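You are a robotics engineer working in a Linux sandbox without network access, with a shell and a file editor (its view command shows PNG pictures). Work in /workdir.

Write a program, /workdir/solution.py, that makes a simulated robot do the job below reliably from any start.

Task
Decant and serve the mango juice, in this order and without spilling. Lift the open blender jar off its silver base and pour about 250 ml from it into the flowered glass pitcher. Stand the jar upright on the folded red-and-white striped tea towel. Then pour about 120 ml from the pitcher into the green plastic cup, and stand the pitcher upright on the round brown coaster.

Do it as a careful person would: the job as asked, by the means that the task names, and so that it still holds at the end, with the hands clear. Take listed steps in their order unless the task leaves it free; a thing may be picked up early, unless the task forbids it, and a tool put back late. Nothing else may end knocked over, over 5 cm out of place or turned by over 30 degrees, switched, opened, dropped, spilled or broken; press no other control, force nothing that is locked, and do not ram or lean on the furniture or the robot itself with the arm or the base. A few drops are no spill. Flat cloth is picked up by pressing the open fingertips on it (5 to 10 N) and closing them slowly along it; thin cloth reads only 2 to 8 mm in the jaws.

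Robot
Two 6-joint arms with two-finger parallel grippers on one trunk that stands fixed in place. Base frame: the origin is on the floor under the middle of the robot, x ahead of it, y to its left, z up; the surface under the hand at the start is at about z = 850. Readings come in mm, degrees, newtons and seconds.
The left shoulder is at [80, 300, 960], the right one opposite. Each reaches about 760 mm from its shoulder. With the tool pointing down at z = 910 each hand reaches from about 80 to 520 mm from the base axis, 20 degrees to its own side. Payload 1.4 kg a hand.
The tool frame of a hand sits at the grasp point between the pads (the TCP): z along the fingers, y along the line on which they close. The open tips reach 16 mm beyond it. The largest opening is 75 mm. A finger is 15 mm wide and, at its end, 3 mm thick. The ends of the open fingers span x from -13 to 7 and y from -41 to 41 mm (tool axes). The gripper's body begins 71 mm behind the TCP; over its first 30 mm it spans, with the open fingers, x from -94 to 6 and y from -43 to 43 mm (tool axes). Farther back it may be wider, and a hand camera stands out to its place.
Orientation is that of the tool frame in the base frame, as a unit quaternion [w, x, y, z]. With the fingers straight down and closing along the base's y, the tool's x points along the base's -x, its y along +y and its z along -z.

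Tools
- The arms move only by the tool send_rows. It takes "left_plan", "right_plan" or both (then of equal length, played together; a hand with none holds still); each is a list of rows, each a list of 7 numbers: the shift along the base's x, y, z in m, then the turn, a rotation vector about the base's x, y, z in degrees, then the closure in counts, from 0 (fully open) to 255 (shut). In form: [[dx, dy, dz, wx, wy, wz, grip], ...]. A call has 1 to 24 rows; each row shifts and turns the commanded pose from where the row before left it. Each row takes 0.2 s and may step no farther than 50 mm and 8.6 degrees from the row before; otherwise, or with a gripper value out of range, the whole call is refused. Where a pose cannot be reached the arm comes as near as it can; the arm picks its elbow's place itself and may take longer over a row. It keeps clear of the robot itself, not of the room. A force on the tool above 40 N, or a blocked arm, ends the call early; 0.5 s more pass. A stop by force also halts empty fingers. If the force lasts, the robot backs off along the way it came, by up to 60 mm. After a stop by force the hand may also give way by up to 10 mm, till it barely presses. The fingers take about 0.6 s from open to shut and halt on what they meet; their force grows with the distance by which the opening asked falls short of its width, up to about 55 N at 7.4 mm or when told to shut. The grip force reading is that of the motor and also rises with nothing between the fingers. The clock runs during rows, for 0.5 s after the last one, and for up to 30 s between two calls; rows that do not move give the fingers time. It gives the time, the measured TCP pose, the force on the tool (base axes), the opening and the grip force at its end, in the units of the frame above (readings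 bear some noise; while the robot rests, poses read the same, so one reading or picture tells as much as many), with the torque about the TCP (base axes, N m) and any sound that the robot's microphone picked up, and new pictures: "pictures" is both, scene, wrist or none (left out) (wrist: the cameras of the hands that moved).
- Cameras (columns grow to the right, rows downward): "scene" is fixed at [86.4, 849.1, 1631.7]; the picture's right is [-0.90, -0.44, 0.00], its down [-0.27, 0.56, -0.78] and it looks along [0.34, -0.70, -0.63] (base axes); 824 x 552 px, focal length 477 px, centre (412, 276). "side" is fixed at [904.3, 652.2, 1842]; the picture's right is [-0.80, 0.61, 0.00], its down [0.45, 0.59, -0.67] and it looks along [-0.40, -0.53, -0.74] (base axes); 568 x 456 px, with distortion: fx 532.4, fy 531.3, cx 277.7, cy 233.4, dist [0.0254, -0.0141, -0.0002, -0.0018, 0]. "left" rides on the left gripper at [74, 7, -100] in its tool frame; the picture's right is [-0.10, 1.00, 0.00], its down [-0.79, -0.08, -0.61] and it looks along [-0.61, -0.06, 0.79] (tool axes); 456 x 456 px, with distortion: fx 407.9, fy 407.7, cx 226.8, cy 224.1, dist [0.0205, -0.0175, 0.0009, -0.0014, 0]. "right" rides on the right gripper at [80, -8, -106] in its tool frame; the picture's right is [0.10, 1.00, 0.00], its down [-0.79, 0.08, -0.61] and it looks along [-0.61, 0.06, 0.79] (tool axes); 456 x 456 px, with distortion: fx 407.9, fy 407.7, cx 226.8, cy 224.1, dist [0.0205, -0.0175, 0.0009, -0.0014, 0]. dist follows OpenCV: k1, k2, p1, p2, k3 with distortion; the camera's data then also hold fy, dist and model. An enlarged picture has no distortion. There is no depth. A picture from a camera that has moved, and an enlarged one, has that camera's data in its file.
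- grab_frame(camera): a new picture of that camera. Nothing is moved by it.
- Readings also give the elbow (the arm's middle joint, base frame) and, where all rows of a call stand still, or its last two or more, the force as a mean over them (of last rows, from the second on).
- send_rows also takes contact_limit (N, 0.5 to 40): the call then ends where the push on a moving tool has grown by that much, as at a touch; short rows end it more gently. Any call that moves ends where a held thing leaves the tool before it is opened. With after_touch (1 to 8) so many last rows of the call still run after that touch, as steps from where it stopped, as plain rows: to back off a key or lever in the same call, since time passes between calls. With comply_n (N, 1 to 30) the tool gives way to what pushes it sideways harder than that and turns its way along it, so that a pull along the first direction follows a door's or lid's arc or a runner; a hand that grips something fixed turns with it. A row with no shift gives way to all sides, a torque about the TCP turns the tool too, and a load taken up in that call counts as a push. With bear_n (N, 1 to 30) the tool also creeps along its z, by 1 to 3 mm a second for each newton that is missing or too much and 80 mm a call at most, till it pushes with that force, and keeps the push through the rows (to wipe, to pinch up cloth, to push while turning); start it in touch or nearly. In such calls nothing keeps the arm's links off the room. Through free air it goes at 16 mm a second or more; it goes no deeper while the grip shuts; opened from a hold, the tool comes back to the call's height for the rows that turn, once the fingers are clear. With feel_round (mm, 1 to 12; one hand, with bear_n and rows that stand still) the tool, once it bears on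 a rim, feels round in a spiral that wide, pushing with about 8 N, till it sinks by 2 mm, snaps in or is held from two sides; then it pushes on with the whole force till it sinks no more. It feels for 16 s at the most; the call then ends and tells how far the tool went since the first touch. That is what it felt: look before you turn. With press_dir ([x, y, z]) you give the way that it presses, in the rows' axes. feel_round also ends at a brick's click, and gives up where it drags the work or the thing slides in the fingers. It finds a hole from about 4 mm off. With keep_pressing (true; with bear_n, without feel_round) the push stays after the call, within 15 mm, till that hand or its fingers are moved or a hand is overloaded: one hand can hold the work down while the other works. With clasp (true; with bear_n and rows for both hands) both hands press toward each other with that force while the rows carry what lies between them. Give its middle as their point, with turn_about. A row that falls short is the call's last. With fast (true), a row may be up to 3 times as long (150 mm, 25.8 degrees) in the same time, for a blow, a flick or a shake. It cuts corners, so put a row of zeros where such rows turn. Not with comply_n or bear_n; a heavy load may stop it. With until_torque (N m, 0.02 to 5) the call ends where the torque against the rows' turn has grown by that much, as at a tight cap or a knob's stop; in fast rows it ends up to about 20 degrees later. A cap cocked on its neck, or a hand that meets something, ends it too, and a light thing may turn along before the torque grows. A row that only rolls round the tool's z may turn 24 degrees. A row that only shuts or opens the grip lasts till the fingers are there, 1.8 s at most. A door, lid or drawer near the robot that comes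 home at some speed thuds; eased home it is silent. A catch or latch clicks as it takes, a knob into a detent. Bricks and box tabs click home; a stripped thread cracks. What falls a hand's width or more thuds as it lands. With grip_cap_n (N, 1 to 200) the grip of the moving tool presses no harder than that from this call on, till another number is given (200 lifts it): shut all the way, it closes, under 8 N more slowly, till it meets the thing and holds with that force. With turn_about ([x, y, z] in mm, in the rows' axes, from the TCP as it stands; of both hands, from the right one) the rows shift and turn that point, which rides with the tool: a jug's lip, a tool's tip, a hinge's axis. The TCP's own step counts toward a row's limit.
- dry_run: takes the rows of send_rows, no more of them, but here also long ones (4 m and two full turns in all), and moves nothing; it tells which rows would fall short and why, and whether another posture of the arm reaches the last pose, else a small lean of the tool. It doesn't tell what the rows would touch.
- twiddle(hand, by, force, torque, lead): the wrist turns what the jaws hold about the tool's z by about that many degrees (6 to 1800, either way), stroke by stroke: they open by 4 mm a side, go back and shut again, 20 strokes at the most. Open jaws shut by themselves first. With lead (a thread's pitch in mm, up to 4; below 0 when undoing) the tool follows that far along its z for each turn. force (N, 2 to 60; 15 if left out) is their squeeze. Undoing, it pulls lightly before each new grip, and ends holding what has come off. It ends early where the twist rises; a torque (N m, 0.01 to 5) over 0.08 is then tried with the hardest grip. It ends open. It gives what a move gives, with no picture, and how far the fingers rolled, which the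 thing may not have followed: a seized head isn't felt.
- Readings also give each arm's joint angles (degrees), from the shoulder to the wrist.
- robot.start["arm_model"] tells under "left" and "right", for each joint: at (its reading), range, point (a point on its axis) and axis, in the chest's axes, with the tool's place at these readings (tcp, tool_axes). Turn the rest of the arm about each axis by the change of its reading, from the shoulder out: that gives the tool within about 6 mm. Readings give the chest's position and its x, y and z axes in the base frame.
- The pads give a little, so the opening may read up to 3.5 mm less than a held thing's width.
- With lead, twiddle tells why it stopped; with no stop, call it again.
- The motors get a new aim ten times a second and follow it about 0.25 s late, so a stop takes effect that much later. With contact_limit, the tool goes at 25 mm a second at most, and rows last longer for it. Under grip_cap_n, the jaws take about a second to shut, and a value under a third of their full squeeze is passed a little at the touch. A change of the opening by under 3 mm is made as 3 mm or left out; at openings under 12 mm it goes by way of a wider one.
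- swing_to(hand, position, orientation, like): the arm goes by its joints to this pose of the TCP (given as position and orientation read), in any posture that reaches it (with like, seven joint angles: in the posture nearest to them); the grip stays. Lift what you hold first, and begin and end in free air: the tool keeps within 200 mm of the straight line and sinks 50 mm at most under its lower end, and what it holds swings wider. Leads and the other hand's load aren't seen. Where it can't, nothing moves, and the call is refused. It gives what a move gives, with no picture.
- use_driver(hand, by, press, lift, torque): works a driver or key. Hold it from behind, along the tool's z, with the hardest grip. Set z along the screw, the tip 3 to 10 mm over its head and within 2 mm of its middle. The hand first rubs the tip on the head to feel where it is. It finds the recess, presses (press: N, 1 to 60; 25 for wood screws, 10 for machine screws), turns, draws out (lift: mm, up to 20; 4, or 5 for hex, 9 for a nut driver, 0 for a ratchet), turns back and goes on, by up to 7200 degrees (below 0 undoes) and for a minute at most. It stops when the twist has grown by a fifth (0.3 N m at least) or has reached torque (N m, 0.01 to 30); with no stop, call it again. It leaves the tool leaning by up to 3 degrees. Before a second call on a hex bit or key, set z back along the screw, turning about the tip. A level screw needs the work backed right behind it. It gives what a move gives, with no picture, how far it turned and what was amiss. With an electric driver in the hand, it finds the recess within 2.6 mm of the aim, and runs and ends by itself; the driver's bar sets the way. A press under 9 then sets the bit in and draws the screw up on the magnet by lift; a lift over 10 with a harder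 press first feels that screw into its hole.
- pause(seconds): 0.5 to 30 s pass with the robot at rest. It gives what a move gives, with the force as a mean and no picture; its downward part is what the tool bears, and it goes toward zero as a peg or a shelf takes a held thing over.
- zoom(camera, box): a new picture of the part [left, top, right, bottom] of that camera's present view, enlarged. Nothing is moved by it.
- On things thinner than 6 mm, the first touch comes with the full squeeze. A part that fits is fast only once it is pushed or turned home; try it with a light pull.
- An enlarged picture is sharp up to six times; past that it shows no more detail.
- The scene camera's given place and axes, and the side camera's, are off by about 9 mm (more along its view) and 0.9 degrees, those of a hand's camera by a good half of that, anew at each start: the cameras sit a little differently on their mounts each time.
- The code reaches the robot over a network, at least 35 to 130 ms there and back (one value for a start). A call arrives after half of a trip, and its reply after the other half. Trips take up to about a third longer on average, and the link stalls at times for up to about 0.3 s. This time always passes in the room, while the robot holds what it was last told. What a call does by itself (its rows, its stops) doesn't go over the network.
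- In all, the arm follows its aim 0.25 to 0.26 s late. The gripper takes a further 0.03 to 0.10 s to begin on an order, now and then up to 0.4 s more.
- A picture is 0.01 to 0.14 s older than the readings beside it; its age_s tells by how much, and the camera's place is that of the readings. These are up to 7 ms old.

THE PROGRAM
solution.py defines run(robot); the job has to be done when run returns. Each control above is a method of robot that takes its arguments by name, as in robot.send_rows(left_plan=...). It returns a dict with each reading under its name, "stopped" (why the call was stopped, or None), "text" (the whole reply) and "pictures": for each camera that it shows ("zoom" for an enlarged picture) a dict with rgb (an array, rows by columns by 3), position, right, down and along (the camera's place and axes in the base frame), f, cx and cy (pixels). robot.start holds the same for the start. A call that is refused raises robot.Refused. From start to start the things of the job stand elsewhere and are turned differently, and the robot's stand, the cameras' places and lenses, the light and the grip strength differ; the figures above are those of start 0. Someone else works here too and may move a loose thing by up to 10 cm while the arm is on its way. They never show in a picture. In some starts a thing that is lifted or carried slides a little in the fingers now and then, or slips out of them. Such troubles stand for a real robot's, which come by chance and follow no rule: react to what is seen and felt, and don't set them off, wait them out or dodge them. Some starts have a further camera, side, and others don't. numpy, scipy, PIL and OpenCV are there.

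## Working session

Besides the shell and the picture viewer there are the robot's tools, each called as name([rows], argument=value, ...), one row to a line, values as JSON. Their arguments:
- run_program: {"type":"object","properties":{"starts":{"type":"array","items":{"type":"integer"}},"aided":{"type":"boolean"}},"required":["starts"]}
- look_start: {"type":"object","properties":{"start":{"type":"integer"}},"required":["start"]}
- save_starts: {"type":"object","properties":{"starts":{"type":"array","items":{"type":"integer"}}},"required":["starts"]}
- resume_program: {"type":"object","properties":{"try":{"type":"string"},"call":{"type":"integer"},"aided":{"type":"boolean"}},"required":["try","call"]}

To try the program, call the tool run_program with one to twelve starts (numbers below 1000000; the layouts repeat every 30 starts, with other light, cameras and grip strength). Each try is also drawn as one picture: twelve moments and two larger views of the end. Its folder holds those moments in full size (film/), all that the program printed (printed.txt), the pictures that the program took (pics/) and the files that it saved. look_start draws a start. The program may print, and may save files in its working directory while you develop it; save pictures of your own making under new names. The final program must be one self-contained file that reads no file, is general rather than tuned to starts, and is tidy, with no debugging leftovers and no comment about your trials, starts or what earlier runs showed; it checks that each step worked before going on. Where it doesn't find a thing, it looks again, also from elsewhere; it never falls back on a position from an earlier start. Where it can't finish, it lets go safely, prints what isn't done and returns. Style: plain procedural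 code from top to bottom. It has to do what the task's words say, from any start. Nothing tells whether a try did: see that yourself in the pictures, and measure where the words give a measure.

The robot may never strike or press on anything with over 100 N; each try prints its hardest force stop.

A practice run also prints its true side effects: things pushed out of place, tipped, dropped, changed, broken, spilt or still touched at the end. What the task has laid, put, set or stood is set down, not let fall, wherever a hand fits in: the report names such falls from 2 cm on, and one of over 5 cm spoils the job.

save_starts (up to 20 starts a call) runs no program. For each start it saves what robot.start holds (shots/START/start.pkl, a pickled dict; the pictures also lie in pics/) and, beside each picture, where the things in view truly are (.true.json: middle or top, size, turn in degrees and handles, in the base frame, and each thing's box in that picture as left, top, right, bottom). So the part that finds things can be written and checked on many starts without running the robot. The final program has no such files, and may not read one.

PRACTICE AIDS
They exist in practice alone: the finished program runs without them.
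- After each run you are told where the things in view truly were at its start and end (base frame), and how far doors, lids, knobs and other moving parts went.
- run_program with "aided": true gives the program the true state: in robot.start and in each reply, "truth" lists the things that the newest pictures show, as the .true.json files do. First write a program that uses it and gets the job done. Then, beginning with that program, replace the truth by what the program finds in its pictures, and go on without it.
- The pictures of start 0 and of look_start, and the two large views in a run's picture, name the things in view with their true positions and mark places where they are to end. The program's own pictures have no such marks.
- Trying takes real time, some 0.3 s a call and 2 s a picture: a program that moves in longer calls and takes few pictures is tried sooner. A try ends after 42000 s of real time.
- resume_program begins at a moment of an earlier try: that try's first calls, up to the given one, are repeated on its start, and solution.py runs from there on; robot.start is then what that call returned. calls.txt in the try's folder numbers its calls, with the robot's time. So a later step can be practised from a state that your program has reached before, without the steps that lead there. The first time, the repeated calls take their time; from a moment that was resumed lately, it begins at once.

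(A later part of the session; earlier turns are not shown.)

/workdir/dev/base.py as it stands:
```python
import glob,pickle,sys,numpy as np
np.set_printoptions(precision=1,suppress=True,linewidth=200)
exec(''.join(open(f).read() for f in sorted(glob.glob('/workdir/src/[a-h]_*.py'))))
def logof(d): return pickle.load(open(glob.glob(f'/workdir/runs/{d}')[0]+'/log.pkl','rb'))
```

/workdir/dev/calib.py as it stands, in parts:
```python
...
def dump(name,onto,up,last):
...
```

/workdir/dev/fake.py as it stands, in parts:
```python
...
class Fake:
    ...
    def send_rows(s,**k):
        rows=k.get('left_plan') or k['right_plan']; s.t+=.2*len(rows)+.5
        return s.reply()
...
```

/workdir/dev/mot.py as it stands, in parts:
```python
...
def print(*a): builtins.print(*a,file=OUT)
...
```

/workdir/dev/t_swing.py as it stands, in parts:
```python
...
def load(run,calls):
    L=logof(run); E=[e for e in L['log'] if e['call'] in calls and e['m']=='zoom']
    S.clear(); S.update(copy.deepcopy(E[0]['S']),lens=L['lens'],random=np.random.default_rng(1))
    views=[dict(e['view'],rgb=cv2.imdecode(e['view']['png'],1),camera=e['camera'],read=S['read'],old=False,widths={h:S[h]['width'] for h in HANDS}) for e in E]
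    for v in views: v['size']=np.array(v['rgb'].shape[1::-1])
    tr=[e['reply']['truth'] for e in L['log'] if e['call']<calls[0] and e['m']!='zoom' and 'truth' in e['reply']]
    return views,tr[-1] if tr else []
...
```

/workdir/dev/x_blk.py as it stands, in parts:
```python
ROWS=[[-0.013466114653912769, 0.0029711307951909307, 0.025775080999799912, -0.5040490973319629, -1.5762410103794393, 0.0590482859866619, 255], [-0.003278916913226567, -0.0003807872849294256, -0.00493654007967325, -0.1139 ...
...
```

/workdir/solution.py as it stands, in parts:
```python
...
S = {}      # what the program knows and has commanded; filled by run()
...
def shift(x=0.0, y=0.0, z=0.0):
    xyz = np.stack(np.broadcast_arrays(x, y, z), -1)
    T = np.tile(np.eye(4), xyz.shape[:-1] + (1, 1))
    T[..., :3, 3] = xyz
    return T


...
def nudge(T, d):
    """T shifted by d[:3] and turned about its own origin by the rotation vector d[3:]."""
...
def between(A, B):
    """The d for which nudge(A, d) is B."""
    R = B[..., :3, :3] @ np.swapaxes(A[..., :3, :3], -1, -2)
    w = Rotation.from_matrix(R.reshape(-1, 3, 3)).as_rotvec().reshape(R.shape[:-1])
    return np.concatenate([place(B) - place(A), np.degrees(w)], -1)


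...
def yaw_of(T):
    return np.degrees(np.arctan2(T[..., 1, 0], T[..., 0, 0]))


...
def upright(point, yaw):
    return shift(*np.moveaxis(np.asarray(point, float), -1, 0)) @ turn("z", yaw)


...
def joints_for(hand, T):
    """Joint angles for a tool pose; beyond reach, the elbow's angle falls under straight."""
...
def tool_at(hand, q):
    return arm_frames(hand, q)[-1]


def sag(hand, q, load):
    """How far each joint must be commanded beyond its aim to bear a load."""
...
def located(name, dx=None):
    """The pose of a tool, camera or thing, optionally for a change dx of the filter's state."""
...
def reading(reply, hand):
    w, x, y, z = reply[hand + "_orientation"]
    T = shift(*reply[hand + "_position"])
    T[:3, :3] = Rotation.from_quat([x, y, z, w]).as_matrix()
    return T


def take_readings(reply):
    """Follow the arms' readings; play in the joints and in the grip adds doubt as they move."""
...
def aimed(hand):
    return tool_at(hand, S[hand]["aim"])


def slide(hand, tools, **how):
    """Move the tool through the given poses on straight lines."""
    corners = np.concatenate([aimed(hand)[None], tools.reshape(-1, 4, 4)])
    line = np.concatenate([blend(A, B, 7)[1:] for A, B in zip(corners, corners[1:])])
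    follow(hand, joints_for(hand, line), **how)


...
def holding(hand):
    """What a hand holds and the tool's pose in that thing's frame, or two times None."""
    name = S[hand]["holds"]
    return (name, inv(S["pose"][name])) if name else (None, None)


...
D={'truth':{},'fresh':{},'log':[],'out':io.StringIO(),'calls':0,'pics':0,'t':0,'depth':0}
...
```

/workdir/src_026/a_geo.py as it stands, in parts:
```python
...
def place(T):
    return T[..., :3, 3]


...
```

```bash
cd /workdir; sed -n 330,600p src/h_task.py; cat mk2.sh; cat dev/dbg.py
```

```text
    for share in leeway(hand):
        free = stand_room(hand, name, held, planned, share, spot, standing(*FLAT))
        if free.max() > 3:
            break
    return best_yaw(free, yaw_of(located(hand) @ inv(eased(held, planned, share)))), share


def stand(name, onto):
    """Stand the held vessel upright on the middle of a flat thing; tells whether it is there."""
    hand = S["parent"][name]
    watcher, before, held = OTHER[hand], located(onto), holding(hand)[1]
    rest(watcher)
    yaw, share = standing_plan(hand, top_of(onto))
    grasp = eased(held, S[hand]["grasp"], share)
    column = shift(z=np.array([0, 70, CARRY_HEIGHT - top_of(onto)[2]])) @ upright(top_of(onto), yaw)
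    if not approach(hand, column[-1] @ grasp, onto):
        return False
    points = np.concatenate([carry(shift(z=30) @ column[0], skin(name)), outline_of(onto)])
    move_to_look(watcher, points, 25, 400, blockers(watcher, name), swept(hand, column @ grasp, name, held))
    cameras = [hand, watcher] + fixed_cameras()
    seen = look(cameras, onto, name)
    if onto not in seen:
        inspect(onto)
        rest(watcher)
    if name not in seen:
        check_hold(hand)
    for height in (50, 16, 0):
        if moved(onto, before) or slid_by(hand, held) > SLID:
            return False
        if height:
            grasp = eased(holding(hand)[1], S[hand]["grasp"], share)
            slide(hand, shift(z=height) @ upright(top_of(onto), yaw) @ grasp, pace=0.5)
            settle(hand, 2.5)
            look(cameras, name, onto)
    let_go(hand, top_of(onto), share)
    if name not in look(cameras, name, onto):
        inspect(name)
    rest(watcher)
    rest(hand)
    return size(place(located(name) - located(onto))[:2]) < OFF_CENTRE[onto]


def free_spot(hand):
    """A place for the held vessel: where it stood or near the counter's front, else where it is to end."""
    (name, held), planned, taken = holding(hand), S[hand]["grasp"], place(S[hand]["taken"])
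    front = min(place(located(thing))[0] for thing in ("cup", "coaster", "towel"))
    spots = [np.array([x, HANDS[hand] * y, COUNTER]) for x in (front + 25, front + 70) for y in range(-100, 500, 40)]
    choices = [(spot, standing(), 0) for spot in spots + [taken] * bool(taken[2] < COUNTER + 3)]
    choices.append((top_of(STANDS_ON[name]), standing(STANDS_ON[name]), 4))
    scores = []
    for spot, around, reluctance in choices:
        free = min(stand_room(hand, name, held, planned, leeway(hand).mean(), spot, standing(*FLAT)).max(),
                   gap(spot + np.outer([0, 90], UP), 70.0, around) / 2.5)
        scores.append(3 * min(free - 6, 0) - size(spot - place(located(name))) / 200 - reluctance)
    return choices[np.argmax(scores)][0]


def put_aside(hand):
    """Stand the held vessel on a free place."""
    name, held = holding(hand)
    follow(hand, S[hand]["aim"], load=load_of(name, held), rows=8)
    spot = free_spot(hand)
    yaw, share = standing_plan(hand, spot)
    grasp = eased(held, S[hand]["grasp"], share)
    if size(place(located(hand) - upright(spot, yaw) @ grasp)) > 70:
        raise_clear(hand)
        travel(hand, upright([*spot[:2], CARRY_HEIGHT], yaw) @ grasp)
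    slide(hand, upright(spot + 20 * UP, yaw) @ grasp, pace=0.5)
    settle(hand, 2.5)
    look([hand] + fixed_cameras(), name)
    let_go(hand, spot, share)


# ---------------------------------------------------------------- pouring
#
# The juice is poured in a few short tilts.  After each, the vessel keeps what its shape holds at a
# somewhat smaller tilt.  That difference is learnt from the level that the juice has reached.

LATE = {"jar": 1.1, "pitcher": 3.4}         # the difference to begin with
DOUBT = {"jar": 18.0, "pitcher": 15.0}      # the error that it may make in a volume
SHORT = {"jar": 0.6, "pitcher": 0.0}        # how far a tilt is aimed beyond what is wanted
FIRST_SHARE, ENOUGH = 0.72, 0.94        # of the amount: the aim of the first tilt, and what will do


def tilt_to(hand, mouth, yaw, tilt, pace):
    """Tilt the held vessel along its path over a mouth."""
    name, held = holding(hand)
    now = tilt_of(aimed(hand) @ inv(held))
    tilts = np.linspace(now, tilt, 2 + int(abs(tilt - now) / 10))[1:]
    slide(hand, pour_tools(name, mouth, yaw, tilts, held, S[hand]["grasp"]), pace=pace, load=load_of(name, held, tilt))


def juice_view(name):
    """Points of a vessel that a camera should see to read the juice's level, and a good elevation and distance."""
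    points = carry(located(name), ring(30, 100, 60) if name == "cup" else ring(60, 22, 60))
    return np.concatenate([outline_of(name), points]), *((62, 340) if name == "cup" else (22, 420))


def watch_pour(hand, into, yaw, tilts):
    """Place the free hand's camera to see the lip, the mouth under it and the juice."""
    name, held = holding(hand)
    poses = pouring(name, top_of(into), yaw, tilts)
    lip = carry(poses[-1], skin(name)[skin(name)[:, 2] > 150])
    balls = together(blockers(*HANDS, name, into), screen_of(name, poses[0]),
                     arm_balls(hand, joints_for(hand, poses[0] @ held)))
    tools = pour_tools(name, top_of(into), yaw, np.arange(0, tilts[-1] + 15, 12), held, S[hand]["grasp"])
    points, elevation, distance = juice_view(into)
    move_to_look(OTHER[hand], np.concatenate([lip, points]), elevation, distance, balls, swept(hand, tools, name, held))


def take_level(name, into, vessel, cameras):
    """Correct what is thought to have been poured by the level in either vessel; tells whether that shows."""
    juice = S["juice"]
    views = [view for view in pictures(cameras, vessel, margin=20) if take_fit(fit_to(view, vessel, vessel))]
    found = juice_in(vessel, views)
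    if vessel == name:
        found = [(juice[name] + juice[into] - volume, error + 4) for volume, error in found]
    found = [(volume, error) for volume, error in found if (volume - juice[into]) ** 2 < 16 * (S["doubt"] + error ** 2)]
    for volume, error in found:
        gain = S["doubt"] / (S["doubt"] + error ** 2)
        more = gain * (volume - juice[into])
        S["late"] += tilt_keeping(name, juice[name]) - tilt_keeping(name, juice[name] - more)
        juice[name], juice[into], S["doubt"] = juice[name] - more, juice[into] + more, (1 - gain) * S["doubt"]
    return bool(found)


def seek_level(name, into):
    """Look for the level from elsewhere: in the vessel that got the juice, else in the one that gave it."""
    hand = OTHER[S["parent"][name]]
    for vessel in (into, name):
        move_to_look(hand, *juice_view(vessel), blockers(hand, vessel))
        if take_level(name, into, vessel, [hand] + fixed_cameras()):
            break


def pour_once(hand, into, yaw, amount):
    """One tilt that should pour the amount, and back to where nothing runs; gives what should have flown."""
    name, juice, mouth, width = S[hand]["holds"], S["juice"], top_of(into), S[hand]["width"]
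    brink = tilt_keeping(name, juice[name] - amount)
    tilt = min(brink + S["late"], POUR_PATH[name][-1, 0])
    tilt_to(hand, mouth, yaw, tilt - 9, 0.6)
    if abs(S[hand]["width"] - width) < 0.6:         # else the vessel has shifted in the jaws
        lag = np.clip(tilt - 9 - tilt_of(located(name)), -1.5, 1.5)
        tilt_to(hand, mouth, yaw, tilt + lag + SHORT[name], 0.2)
        wait(1.2)
    flown = max(juice[name] - kept_at(name, tilt_of(located(name)) - S["late"]), 0)
    juice[name], juice[into] = juice[name] - flown, juice[into] + flown
    S["doubt"] += (0.04 * juice[into] + 3) ** 2
    tilt_to(hand, mouth, yaw, brink - 22, 0.6)
    wait(1.5)
    return flown


def pour(name, into, amount):
    """Tilt the held vessel over another until that has got the amount; False if it had to break off."""
    hand, juice = S["parent"][name], S["juice"]
    held, planned, before = holding(hand)[1], S[hand]["grasp"], located(into)
    cameras = [hand, OTHER[hand]] + fixed_cameras()
    rest(OTHER[hand])
    yaw = best_yaw(pour_room(hand, name, held, planned, top_of(into), standing(*FLAT)), yaw_of(located(name)))
    if not approach(hand, pour_tools(name, top_of(into), yaw, 0.0, held, planned), into):
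        return False
    onset = tilt_keeping(name, juice[name])
    watch_pour(hand, into, yaw, np.array([onset - 18, onset + 12]))
    seen, mouth, measured, tilts = look(cameras, into, name), None, True, [0.55 * onset, onset - 18]
    try:
        for _ in range(10):
            steady = len(seen) == 2 and not moved(into, before, 30) and slid_by(hand, held) < SLID
            if not (steady and measured) or juice[into] > ENOUGH * amount:
                break
            mouth = top_of(into)
            if tilts:
                tilt_to(hand, mouth, yaw, tilts.pop(0), 0.6)
                settle(hand, 3)
                seen = look(cameras, into, name)
            else:
                flown = pour_once(hand, into, yaw, min(amount - juice[into], FIRST_SHARE * amount))
                seen = look(cameras, into, name)
                measured = take_level(name, into, into, cameras[1:]) or not flown
        else:
            raise GiveUp(f"the {name} gives no more juice")
    finally:
        if mouth is not None and S[hand]["width"] > 0.4 * S[hand]["gripped"]:
            tilt_to(hand, mouth, yaw, 0.0, 0.7)
    check_hold(hand)
    if into not in seen:
        inspect(into)
    if not measured:
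        seek_level(name, into)
    return juice[into] > ENOUGH * amount


# ---------------------------------------------------------------- the job

STEPS = ["pour from the jar into the pitcher", "stand the jar on the towel",
         "pour from the pitcher into the cup", "stand the pitcher on the coaster"]


def serve(name, into, onto, amount):
    """Pour from a vessel and stand it down; a step that something gets in the way of is begun anew."""
    S["late"], S["doubt"] = LATE[name], DOUBT[name] ** 2
    poured, stops, regrips = False, 0, 0
    for _ in range(24):
        hand = next((hand for hand in HANDS if S[hand]["holds"]), None)
        try:
            if not hand:
                pick_up(name, None if poured else into, onto)
            elif by_rim(S[hand]["grasp"]):
                put_aside(hand)
            elif slid_by(hand, S[hand]["grasp"]) > (SWUNG if poured else ASKEW[name]) and regrips < 3:
                regrips += 1
                rest(OTHER[hand])
                put_aside(hand)
            elif place(located(name))[2] < CARRY_HEIGHT - 40:
                raise_clear(hand)
            elif not poured:
                poured = pour(name, into, amount)
                S["done"] += int(poured)
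            elif stand(name, onto):
                S["done"] += 1
                return
        except Slipped:
            regain(next(S[hand]["holds"] for hand in HANDS if S[hand]["holds"]))
        except Stopped:
            stops += 1
            if stops > 3:
                raise
    raise GiveUp(f"too many troubles with the {name}")


def wind_up():
    """Stand down whatever is still held, and take the hands away."""
    for hand in sorted(HANDS, key=lambda hand: bool(S[hand]["holds"])):
        try:
            if S[hand]["holds"]:
                put_aside(hand)
            rest(hand)
        except (GiveUp, S["robot"].Refused) as why:
            print(f"The {hand} arm stays where it is: {why}.")


def run(robot):
    begin(robot)
    try:
        raise_arms()
        survey()
        serve("jar", "pitcher", "towel", JAR_POUR)
        serve("pitcher", "cup", "coaster", CUP_POUR)
    except (GiveUp, robot.Refused) as why:
        print(f"Stopped: {why}. Not done: {'; '.join(STEPS[S['done']:])}.")
        wind_up()
#!/bin/bash
# mk2.sh [extra dev files]: development build with logging
cd /workdir; cat src/[a-h]_*.py "$@" dev/dbg.py > solution.py


# ======== development wrapper
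import pickle, copy, time, io, traceback, builtins
from scipy.optimize import least_squares
NAMES={'jar':'blender jar','pitcher':'flowered glass pitcher','cup':'plastic cup','coaster':'coaster','towel':'folded tea towel'}
OBJ={'jar':([24,0,116],[104.8,0,150]),'pitcher':([16.5,0,108],[90.5,0,140])}
D={'truth':{},'fresh':{},'log':[],'out':io.StringIO(),'calls':0,'pics':0,'t':0,'depth':0}
def dprint(*a): builtins.print(f"[{D['calls']} t{D['t']:.0f}]"+' '*D['depth'],*a,file=D['out'])
def pose_of_truth(name,t):
    if name not in OBJ: return upright([*t['centre'][:2],850],t['yaw'])
    c,hd=[np.array(x,float) for x in OBJ[name]]; d=np.array(t['handles'][0])-t['centre']
    if t['tilt']==0:
        T=upright([0,0,0],t['yaw']); T[:3,3]=t['centre']-T[:3,:3]@c; T[2,3]=t['foot_top_z'][0]; return T
    best=None
    for ti in (t['tilt'],-t['tilt']):
      for dy in((0,) if abs(ti)<60 else (0,90,180,270)):
        R0=turn('z',t['yaw']+dy)@turn('y',-ti)
        def f(v):
            R=nudge(R0,np.r_[0,0,0,v])[:3,:3]
            return np.r_[R@(hd-c)-d,(np.degrees(np.arccos(R[2,2]))-t['tilt'])*1.5,100*(R[:2,0]-np.hypot(*R[:2,0])*turn('z',t['yaw'])[:2,0])]
        s=least_squares(f,np.zeros(3)+.5)
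        if best is None or s.cost<best[0]: best=(s.cost,nudge(R0,np.r_[0,0,0,s.x]))
    T=best[1]; T[:3,3]=t['centre']-T[:3,:3]@c
    return T
def snapshot(): return copy.deepcopy({k:v for k,v in S.items() if k not in('robot','lens','random')})
class Spy:
    def __init__(s,robot): s.r=robot; s.start=robot.start; s.Refused=robot.Refused
    def __getattr__(s,m):
        def call(**kw):
            t1=time.time(); r=getattr(s.r,m)(**kw); t1=time.time()-t1; D['calls']+=1; D['t']=r.get('time_s',D['t'])
            e={'call':D['calls'],'real':t1,'m':m,'t':D['t'],'stack':[f.name for f in traceback.extract_stack()[:-1] if f.name in globals()],'reply':{k:v for k,v in r.items() if k not in('text','pictures','arm_model')}}
            if m=='zoom':
                D['pics']+=1; p=dict(r['pictures']['zoom']); p['png']=cv2.imencode('.png',p.pop('rgb'))[1]; e.update(view=p,camera=kw['camera'],S=snapshot())
            else:
                e['arms']={h:{k:S[h][k] for k in('aim','command','load','trim','holds')} for h in HANDS}; e['kw']=kw
                e['held']={h:S['pose'][S[h]['holds']] for h in HANDS if S[h]['holds']}; e['off']={h:S['pose'][h] for h in HANDS}
                for h in e['held']:
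                    if r[h+'_grip_force']<30 or abs(r[h+'_gripper_width']-S[h]['width'])>0.5: dprint('GRIP',h,r[h+'_gripper_width'],r[h+'_grip_force'])
                if r.get('stopped'): dprint('STOP',r['text'][:300])
                elif 'ound' in r.get('text',''): dprint('SOUND',[l for l in r['text'].splitlines() if 'ound' in l])
            D['log'].append(e); return r
        return call
def fmt(r):
    if isinstance(r,(float,np.floating)): return f'{r:.1f}'
    if isinstance(r,(str,int,bool,np.bool_)): return str(r)
    return ''
def traced(f):
    def g(*a,**k):
        dprint('>',f.__name__,*filter(None,map(fmt,a))); D['depth']+=1
        try: r=f(*a,**k)
        except Exception as x: dprint('<!',f.__name__,repr(x)[:200]); raise
        finally: D['depth']-=1
        if isinstance(r,(bool,np.bool_)) and not r: dprint('<',f.__name__,r)
        return r
    return g
for _n in 'unsettle seek_level raise_clear check_hold find_in_jaws reach_grasp grip_and_lift let_go shift_pitcher inspect pick_up pour stand survey approach regain put_aside find_again pour_once watch_pour'.split():
    if _n in globals(): globals()[_n]=traced(globals()[_n])
def wrap(f):
    old=globals()[f.__name__[2:]]; globals()[f.__name__[2:]]=lambda *a,**k: f(old,*a,**k)
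@wrap
def w_take_fit(f,fit):
    r=f(fit); D.setdefault('sc',[]).append(f"{fit['score']:.0f}"); return r
@wrap
def w_recognised(f,name,views):
    a=located(name); D['sc']=[]; r=f(name,views); d=between(a,located(name)); h=S['parent'][name]
    dprint('  see',name,'held' if h else '',' '.join(v['camera'][:2]+s for v,s in zip(views,D['sc'])),'' if r else 'UNSEEN',f"d{size(d[:3]):.0f}/{size(d[3:]):.1f}",'BIG' if size(d[:3])>12 or size(d[3:])>5 and name in HANDLE else '',f"tilt {tilt_of(located(name)):.1f} w{S[h]['width']} slid {Rotation.from_matrix((S['pose'][name]@S[h]['grasp'])[:3,:3]).as_euler('YZX',degrees=True).round().astype(int).tolist()}" if h else ''); return r
@wrap
def w_candidates(f,name,*a):
    r=f(name,*a); dprint('  cand',name,[(round(s),*p[:2].round().astype(int).tolist()) for s,p in r[:6]]); return r
@wrap
def w_find_handle(f,name,*a):
    r=f(name,*a); dprint('  handle',name,r,round(yaw_of(located(name))),place(located(name)).round()); return r
@wrap
def w_level_in(f,v,name):
    r=f(v,name); ray=unit(place(located(v['camera']+' camera')-located(name))); dprint('  level',name,v['camera'],f"L{r[0]:.1f} c{r[1]:.2f} lo{r[2]:.0f} el{np.degrees(np.arcsin(ray[2])):.0f} V{volume_under(name,r[0]):.0f}"); return r
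@wrap
def w_take_level(f,name,into,*a):
    p=S['juice'][into]; r=f(name,into,*a); dprint(f"  POURED {into} model {p:.0f} -> {S['juice'][into]:.0f} late {S['late']:.1f} sd {S['doubt']**.5:.0f} left {S['juice'][name]:.0f}"); return r
@wrap
def w_move_to_look(f,*a):
    r=f(*a)
    if not r: dprint('  NO VIEWPOINT',a[0])
    return r
@wrap
def w_run(f,robot):
    t0=time.process_time(); t1=time.time()
    try: f(Spy(robot))
    except Exception: dprint(traceback.format_exc()); raise
    finally:
        dprint('cpu',round(time.process_time()-t0),'real',round(time.time()-t1),'pics',D['pics'],{k:round(v) for k,v in S['juice'].items()})
        if not D.get('replay'):
            pickle.dump({'log':D['log'],'start':{k:v for k,v in robot.start.items()},'lens':{c:{k:v for k,v in l.items() if k!='rgb'} for c,l in S['lens'].items()}},open('log.pkl','wb')); open('out.txt','w').write(D['out'].getvalue())
```

```bash
cd /workdir; cat dev/blocked.py; grep -c stopped runs/029_start45/printed.txt; grep -n STOP runs/02[678]*/out.txt | cut -c1-220
```

```text
exec(open('/workdir/dev/base.py').read())
import os
rows=[]
for d in sorted(glob.glob('/workdir/runs/02[5678]_*')):
    run=os.path.basename(d); L=logof(run)['log']
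    for k,e in enumerate(L):
        if e['m']=='send_rows':
            h='left' if 'left_plan' in e['kw'] else 'right'; a=e['arms'][h]
            if not a['holds']: continue
            q=np.delete(e['reply'][h+'_joint angles'],2); qc=joints_for(h,a['command']); s=e['reply']['stopped']
            R=np.array(e['kw'][h+'_plan'])
            if len(R)==24 and not s: continue
            rows.append((run[4:],e['call'],h[0],a['holds'],qc-q,qc-(a['aim']-e['off'][h]),q,bool(s),e['stack'][-6:-2],np.round(R[-1,:6]*[1e3,1e3,1e3,1,1,1],1),e['reply'][h+'_force'],e['reply'][h+'_moment']))
def show(r): print(*r[:4],'err',r[4],'lead',r[5],'q',r[6].round().astype(int).tolist(),r[8][1:3],r[9],r[10],r[11])
print('STOPS'); [show(r) for r in rows if r[7]]
print('LARGEST'); [show(r) for r in sorted([r for r in rows if not r[7]],key=lambda r:-abs(r[4]).max())[:22]]
2
runs/026_start43/out.txt:52:[153 t212]   STOP time_s: 212.0
runs/026_start43/out.txt:61:[155 t215]   STOP time_s: 214.8
runs/028_start37/out.txt:31:[92 t146]    STOP time_s: 145.9
runs/028_start45/out.txt:36:[96 t164]   STOP time_s: 164.2
runs/028_start45/out.txt:45:[99 t168]   STOP time_s: 168.3
runs/028_start45/out.txt:54:[103 t174]   STOP time_s: 173.6
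runs/028_start45/out.txt:130:[245 t360]   STOP time_s: 360.1
```

```bash
cd /workdir; export OMP_NUM_THREADS=1; timeout 500 python dev/blocked.py 2>&1 | cut -c1-260
```

```text
STOPS
start57 101 l jar err [  0.4  -8.9  -4.8 -28.2   0.7   9.7] lead [  0.1  -4.7  -2.9 -15.2   0.4   5.5] q [8, 13, 88, 9, 128, 3] ['approach', 'go'] [-5.4  1.  -4.9 -0.4  0.   0.4] [2.2, 0.2, -9.5] [0.97, -0.09, 0.05]
start57 104 l jar err [  0.3  -6.5  -9.1 -24.2   0.2   8.4] lead [  0.   -3.   -2.7 -10.8   0.1   4. ] q [8, 14, 90, 11, 127, 2] ['go', 'follow'] [0. 0. 0. 0. 0. 0.] [0.9, 0.4, -8.4] [0.88, -0.12, -0.05]
start43 153 l jar err [ -0.3  -8.8  -4.6 -28.   -0.5  10.3] lead [ -0.1  -4.6  -2.7 -14.9  -0.1   5.8] q [16, 16, 107, -23, 106, -5] ['approach', 'go'] [-4.3 -2.3 -6.4  1.  -0.  -1.5] [1.7, -0.1, -9.4] [0.77, -0.57, 0.01]
start43 155 l jar err [ -0.2  -7.1  -5.4 -22.4  -1.    7.6] lead [-0.  -1.9 -1.7 -7.1  0.1  2.7] q [16, 17, 109, -21, 106, -5] ['go', 'follow'] [0. 0. 0. 0. 0. 0.] [-2.7, 1.1, -3.1] [0.52, 0.01, -0.03]
start37 92 r pitcher err [-0.1 -0.7 -0.9 -1.2  0.2  0.6] lead [-0.  -2.6 -3.1 -7.7  0.1  1.9] q [32, 30, 52, 42, 112, 38] ['grip_and_lift', 'slide'] [0. 0. 0. 0. 0. 0.] [-0.3, 0.6, -0.4] [0.01, 0.05, 0.04]
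start45 96 l jar err [  0.1  -7.7  -5.7 -27.9   0.    8.9] lead [  0.1  -4.4  -2.9 -15.2   0.    5.1] q [14, 4, 110, -16, 134, -5] ['approach', 'go'] [-9.   1.3 -4.4 -0.3  0.3  0.5] [0.6, -1.6, -10.0] [0.87, -0.09, -0.01]
start45 99 l jar err [  0.2  -8.1  -7.3 -25.    0.9   8.1] lead [  0.   -2.8  -2.7 -10.8  -0.2   4.1] q [14, 6, 112, -15, 133, -6] ['go', 'follow'] [0. 0. 0. 0. 0. 0.] [-0.1, -0.2, -10.3] [0.83, -0.14, -0.03]
start45 103 l jar err [  0.4  -7.8 -10.5 -27.6   2.    9.2] lead [ -0.   -3.7  -3.6 -14.4  -0.3   5.5] q [13, 5, 114, -16, 132, -5] ['go', 'follow'] [0. 0. 0. 0. 0. 0.] [-0.1, -1.3, -9.4] [0.82, -0.17, -0.07]
start45 245 l pitcher err [  0.   -4.7  -4.5 -15.3   0.1   6.5] lead [  0.   -4.9  -4.1 -14.3  -0.    5.3] q [25, 18, 125, -51, 117, 2] ['grip_and_lift', 'slide'] [-0.7  0.2  5.  -0.5 -0.8 -0.1] [-0.5, -0.5, -2.2] [0.28, -0.27, 0.02]
LARGEST
start43 159 l jar err [  0.1  -3.4 -10.9 -19.5   0.4   6.9] lead [  0.   -3.9  -3.5 -14.1   0.2   5.4] q [16, 12, 113, -31, 105, -2] ['go', 'follow'] [0. 0. 0. 0. 0. 0.] [5.4, -2.6, -8.6] [0.89, -0.14, 0.05]
start43 157 l jar err [ -0.1  -6.1  -7.3 -19.3  -0.6   6.4] lead [-0.  -1.9 -1.7 -7.1  0.1  2.7] q [16, 16, 111, -24, 106, -4] ['go', 'follow'] [0. 0. 0. 0. 0. 0.] [6.0, -1.5, -10.0] [0.87, -0.28, 0.05]
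start43 158 l jar err [ -0.1  -4.5  -8.9 -18.5  -0.3   6.9] lead [ -0.   -2.9  -2.6 -10.6   0.2   4. ] q [16, 14, 112, -28, 106, -3] ['go', 'follow'] [0. 0. 0. 0. 0. 0.] [7.0, -1.7, -9.2] [0.84, -0.22, 0.04]
start43 156 l jar err [ -0.1  -5.9  -5.2 -17.4  -0.8   5.8] lead [-0.  -1.  -0.9 -3.5  0.1  1.3] q [16, 17, 110, -22, 106, -5] ['go', 'follow'] [0. 0. 0. 0. 0. 0.] [3.3, -1.4, -7.0] [0.67, -0.14, 0.0]
start42 272 l pitcher err [  0.   -3.   -4.4 -16.3   0.    4.1] lead [  0.   -3.8  -4.2 -15.7  -0.6   4.8] q [21, 11, 110, -37, 96, 5] ['travel', 'go'] [ 8.4 -0.4  0.7 -0.1 -1.   0.1] [-6.2, 1.4, -11.3] [0.77, 0.02, 0.07]
start57 109 l jar err [  0.4  -2.6  -3.  -16.2   0.1   5.1] lead [  0.1  -4.   -2.9 -15.2   0.2   5. ] q [11, -11, 120, -18, 127, 6] ['approach', 'go'] [-7.6 -1.2 -2.9 -0.2 -0.6 -0.2] [8.9, -0.6, -6.8] [0.82, 0.37, -0.04]
start42 273 l pitcher err [ -0.1  -3.3  -2.2 -16.2  -0.1   4.2] lead [  0.   -3.8  -2.1 -15.7  -0.6   4.8] q [22, 28, 122, -66, 96, 5] ['put_aside', 'slide'] [ 0.4 -0.1 -6.6  0.   0.   0. ] [-1.1, 0.6, -5.5] [0.82, 0.09, 0.03]
start60 152 l jar err [  0.7  -3.3  -2.8 -15.9   0.1   5. ] lead [  0.1  -3.2  -2.9 -15.7  -0.5   5.6] q [13, -35, 145, -26, 132, 0] ['approach', 'go'] [-6.6  0.4 -7.7  0.1  0.1 -0.3] [6.5, -0.3, -3.7] [0.9, 0.59, 0.05]
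start42 274 l pitcher err [ -0.1  -3.4  -2.3 -15.7   0.2   3.9] lead [ -0.   -3.5  -2.2 -16.   -0.2   4.4] q [22, 28, 122, -67, 96, 5] ['put_aside', 'settle'] [0. 0. 0. 0. 0. 0.] [-0.8, 0.5, -7.2] [0.74, 0.05, -0.03]
start33 92 l jar err [ -0.3  -4.2  -2.5 -15.6  -0.3   5.7] lead [ -0.1  -3.9  -2.8 -15.2  -0.    5.7] q [0, -9, 114, -22, 110, 1] ['approach', 'go'] [-8.1  2.1 -4.9  0.1  0.1  0. ] [5.2, -0.1, -5.5] [0.92, 0.43, 0.04]
start45 102 l jar err [  0.4  -5.   -7.1 -15.5   1.7   4.9] lead [  0.   -2.8  -2.7 -10.8  -0.2   4.1] q [13, 3, 112, -24, 132, -2] ['go', 'follow'] [0. 0. 0. 0. 0. 0.] [2.8, -0.3, -9.1] [0.8, 0.26, -0.06]
start33 96 l jar err [  0.7  -3.3  -2.8 -15.4   0.1   4.3] lead [  0.1  -3.3  -2.7 -14.6  -0.5   4.9] q [21, -26, 142, -37, 139, -6] ['approach', 'go'] [-4.5 -3.7 -6.2 -0.6  0.4  0.4] [4.6, -0.3, -7.6] [0.82, 0.42, -0.09]
start36 149 l jar err [  0.1  -4.7  -2.5 -15.4   0.2   4.7] lead [  0.1  -4.4  -2.7 -14.7   0.3   5. ] q [12, 4, 102, -17, 136, 5] ['approach', 'go'] [-9.1  0.2 -3.4 -0.2  0.2  0.2] [9.2, -1.4, -6.3] [0.8, 0.55, -0.1]
start50 200 l jar err [ -0.4  -4.5  -2.9 -15.4  -0.5   5.2] lead [ -0.1  -4.6  -2.9 -15.6  -0.3   5.1] q [-8, 4, 100, -16, 113, 3] ['approach', 'go'] [-8.3  0.1 -2.   0.5  0.2 -0.5] [8.9, 0.8, -5.6] [0.76, 0.45, 0.08]
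start34 93 l jar err [  0.3  -4.7  -2.8 -15.3   0.5   5. ] lead [  0.1  -4.6  -2.9 -15.5   0.3   5.2] q [10, 4, 99, -14, 139, -4] ['approach', 'go'] [-6.4  1.2 -5.  -0.1  0.1  0.3] [7.6, -0.9, -6.4] [0.83, 0.62, -0.04]
start61 296 r pitcher err [  0.   -5.   -3.  -15.3  -0.3  -5.7] lead [  0.1  -5.1  -3.  -15.9   0.2  -5.5] q [-42, 11, 110, -30, 49, -90] ['tilt_to', 'slide'] [-0.2  1.1  0.1 -0.4 -0.1 -0.1] [4.8, -4.9, -8.9] [0.61, -0.09, 0.03]
start42 275 l pitcher err [ -0.1  -3.4  -2.4 -15.3   0.6   3.9] lead [ -0.1  -3.4  -2.2 -15.8   0.1   4. ] q [21, 28, 122, -67, 96, 4] ['put_aside', 'settle'] [0. 0. 0. 0. 0. 0.] [2.7, -0.6, -9.1] [0.65, -0.15, -0.02]
start45 112 l jar err [  0.6  -2.3  -2.5 -15.3   0.1   4.5] lead [  0.1  -3.4  -2.8 -14.5  -0.2   5. ] q [24, -24, 136, -34, 144, -4] ['approach', 'go'] [-5.5 -5.6 -4.1 -0.8  0.4  0.1] [6.0, -1.0, -6.4] [0.83, 0.39, -0.1]
start57 108 l jar err [  0.3  -2.8 -10.2 -15.3   0.7   5.4] lead [ -0.   -4.   -3.6 -14.5   0.1   5.4] q [8, 9, 90, -2, 127, 7] ['go', 'follow'] [0. 0. 0. 0. 0. 0.] [5.2, 0.2, -8.1] [0.77, 0.28, -0.02]
start36 153 l jar err [  0.3  -3.9  -2.3 -15.3   0.3   4.7] lead [  0.1  -3.5  -2.7 -14.3   0.3   4.9] q [22, -20, 132, -23, 142, 4] ['approach', 'go'] [-8.6 -3.5 -5.8 -0.2  0.2 -0.6] [5.2, -0.7, -7.0] [0.87, 0.49, -0.09]
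start31 320 r pitcher err [  0.2  -5.2  -2.3 -15.2  -0.   -4.7] lead [  0.1  -5.3  -2.5 -14.3  -0.1  -4.5] q [-45, 15, 104, -26, 44, -84] ['tilt_to', 'slide'] [-0.3  3.1 -1.2 -1.3 -0.3 -0.4] [8.2, -8.1, -8.4] [0.49, -0.17, 0.03]
start50 204 l jar err [ -0.5  -3.3  -2.9 -15.1  -0.6   5.3] lead [ -0.1  -3.6  -2.9 -15.3  -0.3   5. ] q [-14, -23, 132, -22, 105, 2] ['approach', 'go'] [-8.9  0.5 -5.1  0.3  0.2  0.1] [5.2, 0.2, -7.0] [0.8, 0.37, 0.02]
```

```bash
cd /workdir; cat dev/resume.py; tail -n 12 runs/029_start45/printed.txt | cut -c1-200; sed -n 20,60p runs/028_start45/out.txt | cut -c1-250; sed -n 125,140p runs/028_start45/out.txt | cut -c1-250
```

```text
# resume.py RUN CALL EXPFILE : solution.py = src + dbg + restored state + experiment
import sys,glob,pickle,base64,zlib
run,call,exp=sys.argv[1],int(sys.argv[2]),sys.argv[3]
L=pickle.load(open(glob.glob(f'/workdir/runs/{run}')[0]+'/log.pkl','rb'))
e=[e for e in L['log'] if e['call']==call][0]; assert e['m']=='zoom',e['m']
import numpy as np
def plain(x):
    if isinstance(x,np.ndarray): return ('__nd__',x.tolist())
    if isinstance(x,np.generic): return x.item()
    if isinstance(x,dict): return {k:plain(v) for k,v in x.items()}
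    if isinstance(x,(list,tuple)): return type(x)(plain(v) for v in x)
    return x
blob=base64.b64encode(zlib.compress(pickle.dumps(plain((e['S'],L['lens']))))).decode()
src=''.join(open(f).read() for f in sorted(glob.glob('/workdir/src/[a-h]_*.py')))
state=f'''
import base64,zlib,pickle
np.set_printoptions(precision=1,suppress=True,linewidth=200)
def unplain(x):
    if isinstance(x,tuple) and len(x)==2 and isinstance(x[0],str) and x[0]=='__nd__': return np.array(x[1])
    if isinstance(x,dict): return {{k:unplain(v) for k,v in x.items()}}
    if isinstance(x,(list,tuple)): return type(x)(unplain(v) for v in x)
    return x
def run(robot):
    st,lens=unplain(pickle.loads(zlib.decompress(base64.b64decode("{blob}"))))
    S.clear(); S.update(st,lens=lens,robot=robot,random=np.random.default_rng(1)); D['calls']={call}
    experiment()
'''
open('/workdir/solution.py','w').write(src+state+open('/workdir/'+exp).read()+open('/workdir/dev/dbg.py').read())
z- dt 1.5 5 err [ -0.2  -4.2  -2.4 -13.   -0.    4.9] q [-12.3  -6.6 108.1 -15.4  87.   18.6] F [5.9, 1.3, -5.3] None
p+ dt 1.6 5 err [ -0.1  -3.3  -2.3 -12.9   0.3   5.5] q [-12.3  -6.7 112.  -25.2  87.3  18.9] F [3.6, 0.8, -5.0] None
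p- dt 1.6 5 err [ -0.2  -4.2  -4.2 -10.6  -0.2   4.8] q [-12.3  -6.6 109.9 -17.8  87.2  18.7] F [1.1, 0.2, -13.7] None
yaw dt 1.8 6 err [ -0.4  -2.4  -3.6 -10.1   0.    5.7] q [-18.7  -5.9 107.6 -20.7  70.   25.6] F [-8.4, -4.8, -15.0] None
x- dt 1.6 5 err [-0.4 -3.7 -2.1 -9.4  0.4  5.7] q [-21.6 -12.6 112.5 -20.2  67.   26.9] F [8.7, 1.9, -3.6] None
x+ dt 1.6 5 err [-0.2 -2.4 -3.8 -9.7  0.6  4.9] q [-18.9  -5.9 107.8 -21.1  69.4  26.4] F [-6.2, -0.9, -14.3] None
y+ dt 1.6 5 err [-0.3 -2.3 -3.7 -9.2  0.2  5.7] q [-25.7  -2.6 105.1 -23.6  63.6  28.9] F [-5.1, -5.1, -13.4] None
y- dt 1.6 5 err [-0.1 -3.9 -2.3 -8.3  1.1  4.7] q [-19.   -4.4 106.3 -22.5  68.9  26.6] F [7.4, 2.1, -6.1] None
z+ dt 1.6 5 err [-0.3 -2.3 -3.8 -8.1  0.6  4.9] q [-18.8  -4.1  96.9 -13.6  69.4  26.4] F [-9.2, -2.8, -17.5] None
z- dt 1.6 5 err [ -0.1  -3.9  -2.4 -10.3   0.7   4.8] q [-19.   -4.4 106.4 -20.5  69.3  26.5] F [4.4, 2.5, -6.3] None
p+ dt 1.6 5 err [ -0.3  -3.   -1.9 -10.9   0.8   5.8] q [-18.6  -4.4 109.8 -29.9  70.1  26.9] F [1.2, -0.1, -7.2] None
p- dt 1.6 5 err [-0.3 -3.9 -3.8 -8.7  0.4  4.8] q [-18.8  -4.4 107.8 -22.1  69.6  26.5] F [0.8, -0.4, -13.3] None
[57 t115]  > reach_grasp left jar
[57 t115]   > approach left jar
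[61 t123]      see jar  sc33 si35  d0/0.0  
[68 t129]     see jar  le17 sc31 si32  d2/0.1  
[73 t134]     see jar  le18  d0/0.0  
[79 t141]     see jar  le16  d0/0.0  
[81 t143]     see jar  le12  d0/0.0  
[85 t147]  > grip_and_lift left jar 22.0
[87 t149]   > find_in_jaws jar 17.6
[87 t149]   < find_in_jaws False
[87 t149]     see jar held le8  d6/2.0  tilt 0.5 w13.3 slid [1, 2, 1]
[88 t152]   GRIP left 12.5 56.0
[92 t158]   > check_hold left
[95 t158]      see jar held le6 sc17 si20  d18/4.9 BIG tilt 3.6 w12.9 slid [1, 7, 1]
[95 t158] > pour jar pitcher 250.0
[95 t158]  > approach left pitcher
[96 t164]   STOP time_s: 164.2
left_position: [544.2, 305.7, 1106.5]
left_orientation: [0.625, -0.128, 0.731, 0.241]
left_force: [0.6, -1.6, -10.0]
left_moment: [0.87, -0.09, -0.01]
left_gripper_width: 12.5
left_grip_force: 55.8
left_joint angles: [13.6, 4.3, 0.0, 110.0, -16.1, 134.4, -5.4]
left_elbow: [97.9, 290.9,
[99 t168]   STOP time_s: 168.3
left_position: [544.3, 304.4, 1073.2]
left_orientation: [0.595, -0.104, 0.757, 0.249]
left_force: [-0.1, -0.2, -10.3]
left_mean force: [1.84, -0.43, -12.09]
left_moment: [0.83, -0.14, -0.03]
left_gripper_width: 12.5
left_grip_force: 56.2
left_joint angles: [13.5, 6.3, 0.0, 111.8, -14.6
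[103 t174]   STOP time_s: 173.6
left_position: [539.4, 303.9, 1067.0]
left_orientation: [0.595, -0.1, 0.76, 0.24]
left_force: [-0.1, -1.3, -9.4]
left_mean force: [3.1, -0.89, -11.47]
left_moment: [0.82, -0.17, -0.07]
left_gripper_width: 12.5
[238 t349]     see pitcher  le10  d0/0.0  
[239 t350]  > grip_and_lift left pitcher 22.0
[241 t352]   > find_in_jaws pitcher 16.5
[241 t352]   < find_in_jaws False
[241 t352]     see pitcher held le7  d4/1.6  tilt 1.4 w16.3 slid [-2, -2, 0]
[245 t360]   STOP time_s: 360.1
left_position: [559.6, 145.6, 995.1]
left_orientation: [0.692, -0.016, 0.722, 0.002]
left_force: [-0.5, -0.5, -2.2]
left_moment: [0.28, -0.27, 0.02]
left_gripper_width: 16.0
left_grip_force: 56.6
left_joint angles: [25.2, 18.2, 0.0, 125.1, -50.6, 116.7, 2.4]
left_elbow: [152.9, 256.0, 
[249 t365]   <! grip_and_lift Stopped('the left arm was stopped in row 4 (left hand): the arm was blocked; the commanded pose is now the measured one')
[249 t365]  <! pick_up Stopped('the left arm was stopped in row 4 (left hand): the arm was blocked; the commanded pose is now the measured one')
```

```bash
cd /workdir; cat > dev/x_blk2.py <<'EOF'
REC=[]
def raw(tag,rows,**kw):
    arm=S['left']; C0=C=arm['command']; q0=S['read']['left'].copy()
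    for r in rows: C=nudge(C,np.r_[np.array(r[:3])*1000,r[3:6]])
    t0=D['t']; r=S['robot'].send_rows(left_plan=rows,**kw); take_readings(r); arm['command']=C
    q=np.delete(r['left_joint angles'],2)
    REC.append(dict(tag=tag,rows=rows,C0=C0,C=C,q0=q0,q=q,dt=D['t']-t0,stopped=r['stopped'],T=reading(r,'left'),F=r['left_force']))
    if r['stopped']:
        print(tag,len(rows),r['stopped'][:50])
        arm['command']=reading(r,'left')
        for k in range(4):
            d=between(arm['command'],BASE); n=24
            if not raw('back',[[*(d[:3]/n/1000),*(d[3:]/n),255]]*n): break
    return r['stopped']
Z=[0,0,0,0,0,0,255]
def experiment():
    global BASE
    rng=np.random.default_rng(0)
    T=located('jar'); goal=upright([540,280,1130],yaw_of(T))@holding('left')[1]
    slide('left',shift(z=40)@aimed('left'),pace=.3)
    q=joints_for('left',goal); BASE=tool_at('left',q-S['pose']['left']+sag('left',q,S['left']['load']))
    def home(n=12,z=0):
        d=between(S['left']['command'],BASE)
        return raw('home',[[*(d[:3]/n/1000),*(d[3:]/n),255]]*n+[Z]*z)
    home(24)
    try:
        for z in (0,4,0,4):
            for k in range(4):
                raw('p+',[[0,0,0,0,-1,0,255]]*5+[Z]*z) or raw('p-',[[0,0,0,0,1,0,255]]*5+[Z]*z)
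        for k in range(150):
            z=int(rng.choice([0,0,2,5])); n=int(rng.integers(3,14))
            d=np.r_[rng.normal(size=3)*[25,25,18],rng.normal(size=3)*[2,3,3]]*rng.choice([.3,1,1])
            if not raw('rand',[[*map(float,d[:3]/n/1000),*map(float,d[3:]/n),255]]*n+[Z]*z):
                home(int(rng.integers(4,12)),int(rng.choice([0,0,2,5])))
    finally:
        pickle.dump(REC,open('rec.pkl','wb'))
EOF
python dev/resume.py 028_start45 95 dev/x_blk2.py && python -c "import ast;ast.parse(open('solution.py').read())"
```

```text
(no output)
```

resume_program(try="028_start45", call=95)

```text
start 45: the program crashed; ended at 176 s after 11 calls; force stops 0; side effects: blender jar is still touched; picture: runs/030_start45/film.png
truly, at the start (base frame, mm): blender jar middle [777.0, 170.0, 1116.0], turned 123.0 degrees; flowered glass pitcher middle [557.0, 67.0, 958.0], turned 94.0 degrees; folded tea towel middle [437.0, 422.0, 858.0], turned 130.0 degrees; plastic cup middle [455.0, -190.0, 900.0], turned -48.0 degrees; coaster middle [397.0, 88.0, 853.0], turned -90.0 degrees; drinking glass middle [625.0, -300.0, 912.0], turned -70.0 degrees; drinking glass middle [635.0, -180.0, 912.0], turned -90.0 degrees; drinking glass middle [640.0, -420.0, 912.0], turned -50.0 degrees; blender speed dial middle [695.0, 150.0, 936.0], turned to 0.0 degrees (shut 0.0, open 120.0); mango middle [718.0, 398.0, 883.0], turned -28.0 degrees; mango middle [750.0, 477.0, 884.0], turned -20.0 degrees; green tray middle [781.0, 464.0, 864.0], turned -115.0 degrees; blender base middle [790.0, 150.0, 931.0], turned -90.0 degrees; spoon middle [390.0, 750.0, 859.0], turned -90.0 degrees
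truly, at the end (base frame, mm): blender jar middle [770.0, 174.0, 1130.0], turned 122.0 degrees; flowered glass pitcher middle [557.0, 67.0, 958.0], turned 94.0 degrees; folded tea towel middle [437.0, 422.0, 858.0], turned 130.0 degrees; plastic cup middle [455.0, -190.0, 900.0], turned -48.0 degrees; coaster middle [397.0, 88.0, 853.0], turned -90.0 degrees; blender speed dial middle [695.0, 150.0, 936.0], turned to 0.0 degrees (shut 0.0, open 120.0); blender base middle [789.0, 150.0, 931.0], turned -90.0 degrees; mango middle [718.0, 398.0, 883.0], turned -28.0 degrees; mango middle [750.0, 477.0, 884.0], turned -20.0 degrees; green tray middle [781.0, 464.0, 864.0], turned -115.0 degrees; mango middle [790.0, 551.0, 884.0], turned -32.0 degrees
truly, parts that move: blender speed dial turns from 0 (shut) to 120 (open) degrees: 0 at the start, 0 to 0 on the way, 0 at the end
Traceback (most recent call last):
  File "solution.py", line 2244, in <lambda>
    old=globals()[f.__name__[2:]]; globals()[f.__name__[2:]]=lambda *a,**k: f(old,*a,**k)
                                                                            ~^^^^^^^^^^^^
  File "solution.py", line 2272, in w_run
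    try: f(Spy(robot))
         ~^^^^^^^^^^^^
  File "solution.py", line 2148, in run
    experiment()
    ~~~~~~~~~~^^
  File "solution.py", line 2168, in experiment
    slide('left',shift(z=40)@aimed('left'),pace=.3)
    ~~~~~^^^^^^^^^^^^^^^^^^^^^^^^^^^^^^^^^^^^^^^^^^
  File "solution.py", line 557, in slide
    follow(hand, joints_for(hand, line), **how)
    ~~~~~~^^^^^^^^^^^^^^^^^^^^^^^^^^^^^^^^^^^^^
  File "solution.py", line 546, in follow
    send(hand, postures, first + share[:, None] * (last - first))
    ~~~~^^^^^^^^^^^^^^^^^^^^^^^^^^^^^^^^^^^^^^^^^^^^^^^^^^^^^^^^^
  File "solution.py", line 528, in send
    raise Stopped(f"the {hand} arm was {stopped}")
<run_path>.Stopped: the left arm was stopped in row 13 (left hand): the arm was blocked; the commanded pose is now the measured one
```

```bash
cd /workdir; cat runs/030_start45/calls.txt | tail -14 | cut -c1-200; cat > dev/t_b.py <<'EOF'
exec(open('/workdir/dev/base.py').read())
L=pickle.load(open('/workdir/runs/030_start45/log.pkl','rb'))['log']
for e in L:
    if e['m']=='send_rows':
        h='left'; a=e['arms'][h]; q=np.delete(e['reply'][h+'_joint angles'],2); qc=joints_for(h,a['command']); R=np.array(e['kw'][h+'_plan'])
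        print(e['call'],e['t'],len(R),'q',q,'err',qc-q,'tcp',place(a['command'])-e['reply']['left_position'],e['reply']['left_force'],(e['reply']['stopped'] or '')[:30]); 
        if e is L[0]: print(np.round(R[:,:6]*[1e3,1e3,1e3,1,1,1],1))
EOF
python dev/t_b.py
```

```text
93 158.6 s zoom
94 158.7 s zoom
95 158.8 s zoom
96 162.5 s send_rows
97 163.8 s send_rows
98 165.4 s send_rows
99 166.7 s send_rows
100 167.8 s send_rows
101 169.1 s send_rows
102 170.8 s send_rows
103 171.9 s send_rows
104 173.2 s send_rows
105 174.4 s send_rows
106 176.1 s send_rows
96 162.5 13 q [ 15.2  56.2  29.6   0.7 136.8  -1.3] err [  0.   -6.5  -3.9 -19.2  -0.5   5.6] tcp [-40.7   7.2 166.9] [-1.3, -0.1, -2.9] stopped in row 13 (left hand):
[[-0.4  0.1  2.6  0.   0.  -0. ]
 [-0.5  0.1  2.9  0.   0.  -0. ]
 [-0.6  0.2  3.3  0.   0.   0. ]
 [-0.7  0.2  3.9  0.   0.  -0. ]
 [-0.7  0.2  4.1  0.   0.  -0. ]
 [-0.8  0.2  4.2  0.   0.  -0. ]
 [-0.8  0.2  4.   0.   0.  -0. ]
 [-0.6  0.2  3.4  0.   0.   0. ]
 [-0.6  0.2  3.   0.   0.   0. ]
 [-0.4  0.1  2.1  0.   0.  -0. ]
 [-0.3  0.1  1.7  0.   0.  -0. ]
 [-0.3  0.1  1.3  0.   0.  -0. ]
 [-0.3  0.1  1.1  0.   0.  -0. ]]
97 163.8 3 q [ 15.2  55.5  31.3  -2.6 136.8  -1.4] err [ 0.  -3.4 -0.5 -7.2 -0.3  1.6] tcp [-12.    1.8  66. ] [12.6, -3.7, 0.0] 
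98 165.4 3 q [ 15.2  54.5  34.2  -4.3 136.8  -1.5] err [ 0.  -3.7 -4.3 -9.  -0.4  3.1] tcp [-20.    2.8 104.4] [-0.5, 0.2, -0.4] stopped in row 3 (left hand): 
99 166.7 3 q [ 15.1  54.1  34.9  -5.1 136.6  -1.5] err [ 0.1 -2.  -4.1 -4.7 -0.1  1.7] tcp [-11.6   0.5  69.7] [11.0, -3.9, 1.2] 
100 167.8 3 q [ 15.1  52.7  37.9  -7.4 136.7  -1.4] err [ 0.1 -1.9 -8.  -5.9 -0.3  3. ] tcp [-18.2   1.7 101.9] [12.3, -3.7, -0.1] 
101 169.1 3 q [ 15.   51.5  40.   -8.6 136.6  -1. ] err [  0.2  -1.9 -10.9  -8.3  -0.3   3.9] tcp [-27.    2.7 132.8] [10.3, -3.4, -6.1] 
102 170.8 3 q [ 15.   50.5  43.   -9.9 136.3  -0.9] err [  0.2  -2.2 -14.8 -10.6  -0.    5.2] tcp [-39.1   5.6 171.9] [-9.9, 3.4, -4.6] stopped in row 3 (left hand): 
103 171.9 3 q [ 15.   50.   44.2 -11.5 136.2  -0.7] err [  0.2   2.1 -13.4   1.7   0.3   0.9] tcp [-6.6 -0.3 73.1] [1.2, -0.8, -2.3] 
104 173.2 3 q [ 15.   49.5  45.3 -12.7 136.3  -0.7] err [  0.2   1.3 -15.4  -0.6   0.1   2.3] tcp [-14.    0.8 104.5] [5.2, -1.7, -4.0] 
105 174.4 3 q [ 14.9  48.6  47.  -14.1 136.2  -0.3] err [  0.3   1.  -17.9  -2.8   0.1   3.2] tcp [-23.1   1.6 135.8] [13.8, -4.4, -4.0] 
106 176.1 3 q [ 15.   47.3  50.1 -15.  136.2   0. ] err [  0.2   1.  -21.9  -5.5   0.1   4.3] tcp [-33.2   4.1 174.3] [-5.1, 2.6, -3.3] stopped in row 3 (left hand): 
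```

```bash
cd /workdir; python - <<'EOF'
s=open('dev/x_blk2.py').read()
rows=open('dev/x_blk.py').read().split('\n')[0]
s=rows+'\n'+s.replace("    slide('left',shift(z=40)@aimed('left'),pace=.3)\n","").replace("    home(24)\n","    raw('off',ROWS+[Z]*5); home(24)\n")
open('dev/x_blk2.py','w').write(s)
EOF
python dev/resume.py 028_start45 95 dev/x_blk2.py && python -c "import ast;ast.parse(open('solution.py').read())"
```

```text
(no output)
```

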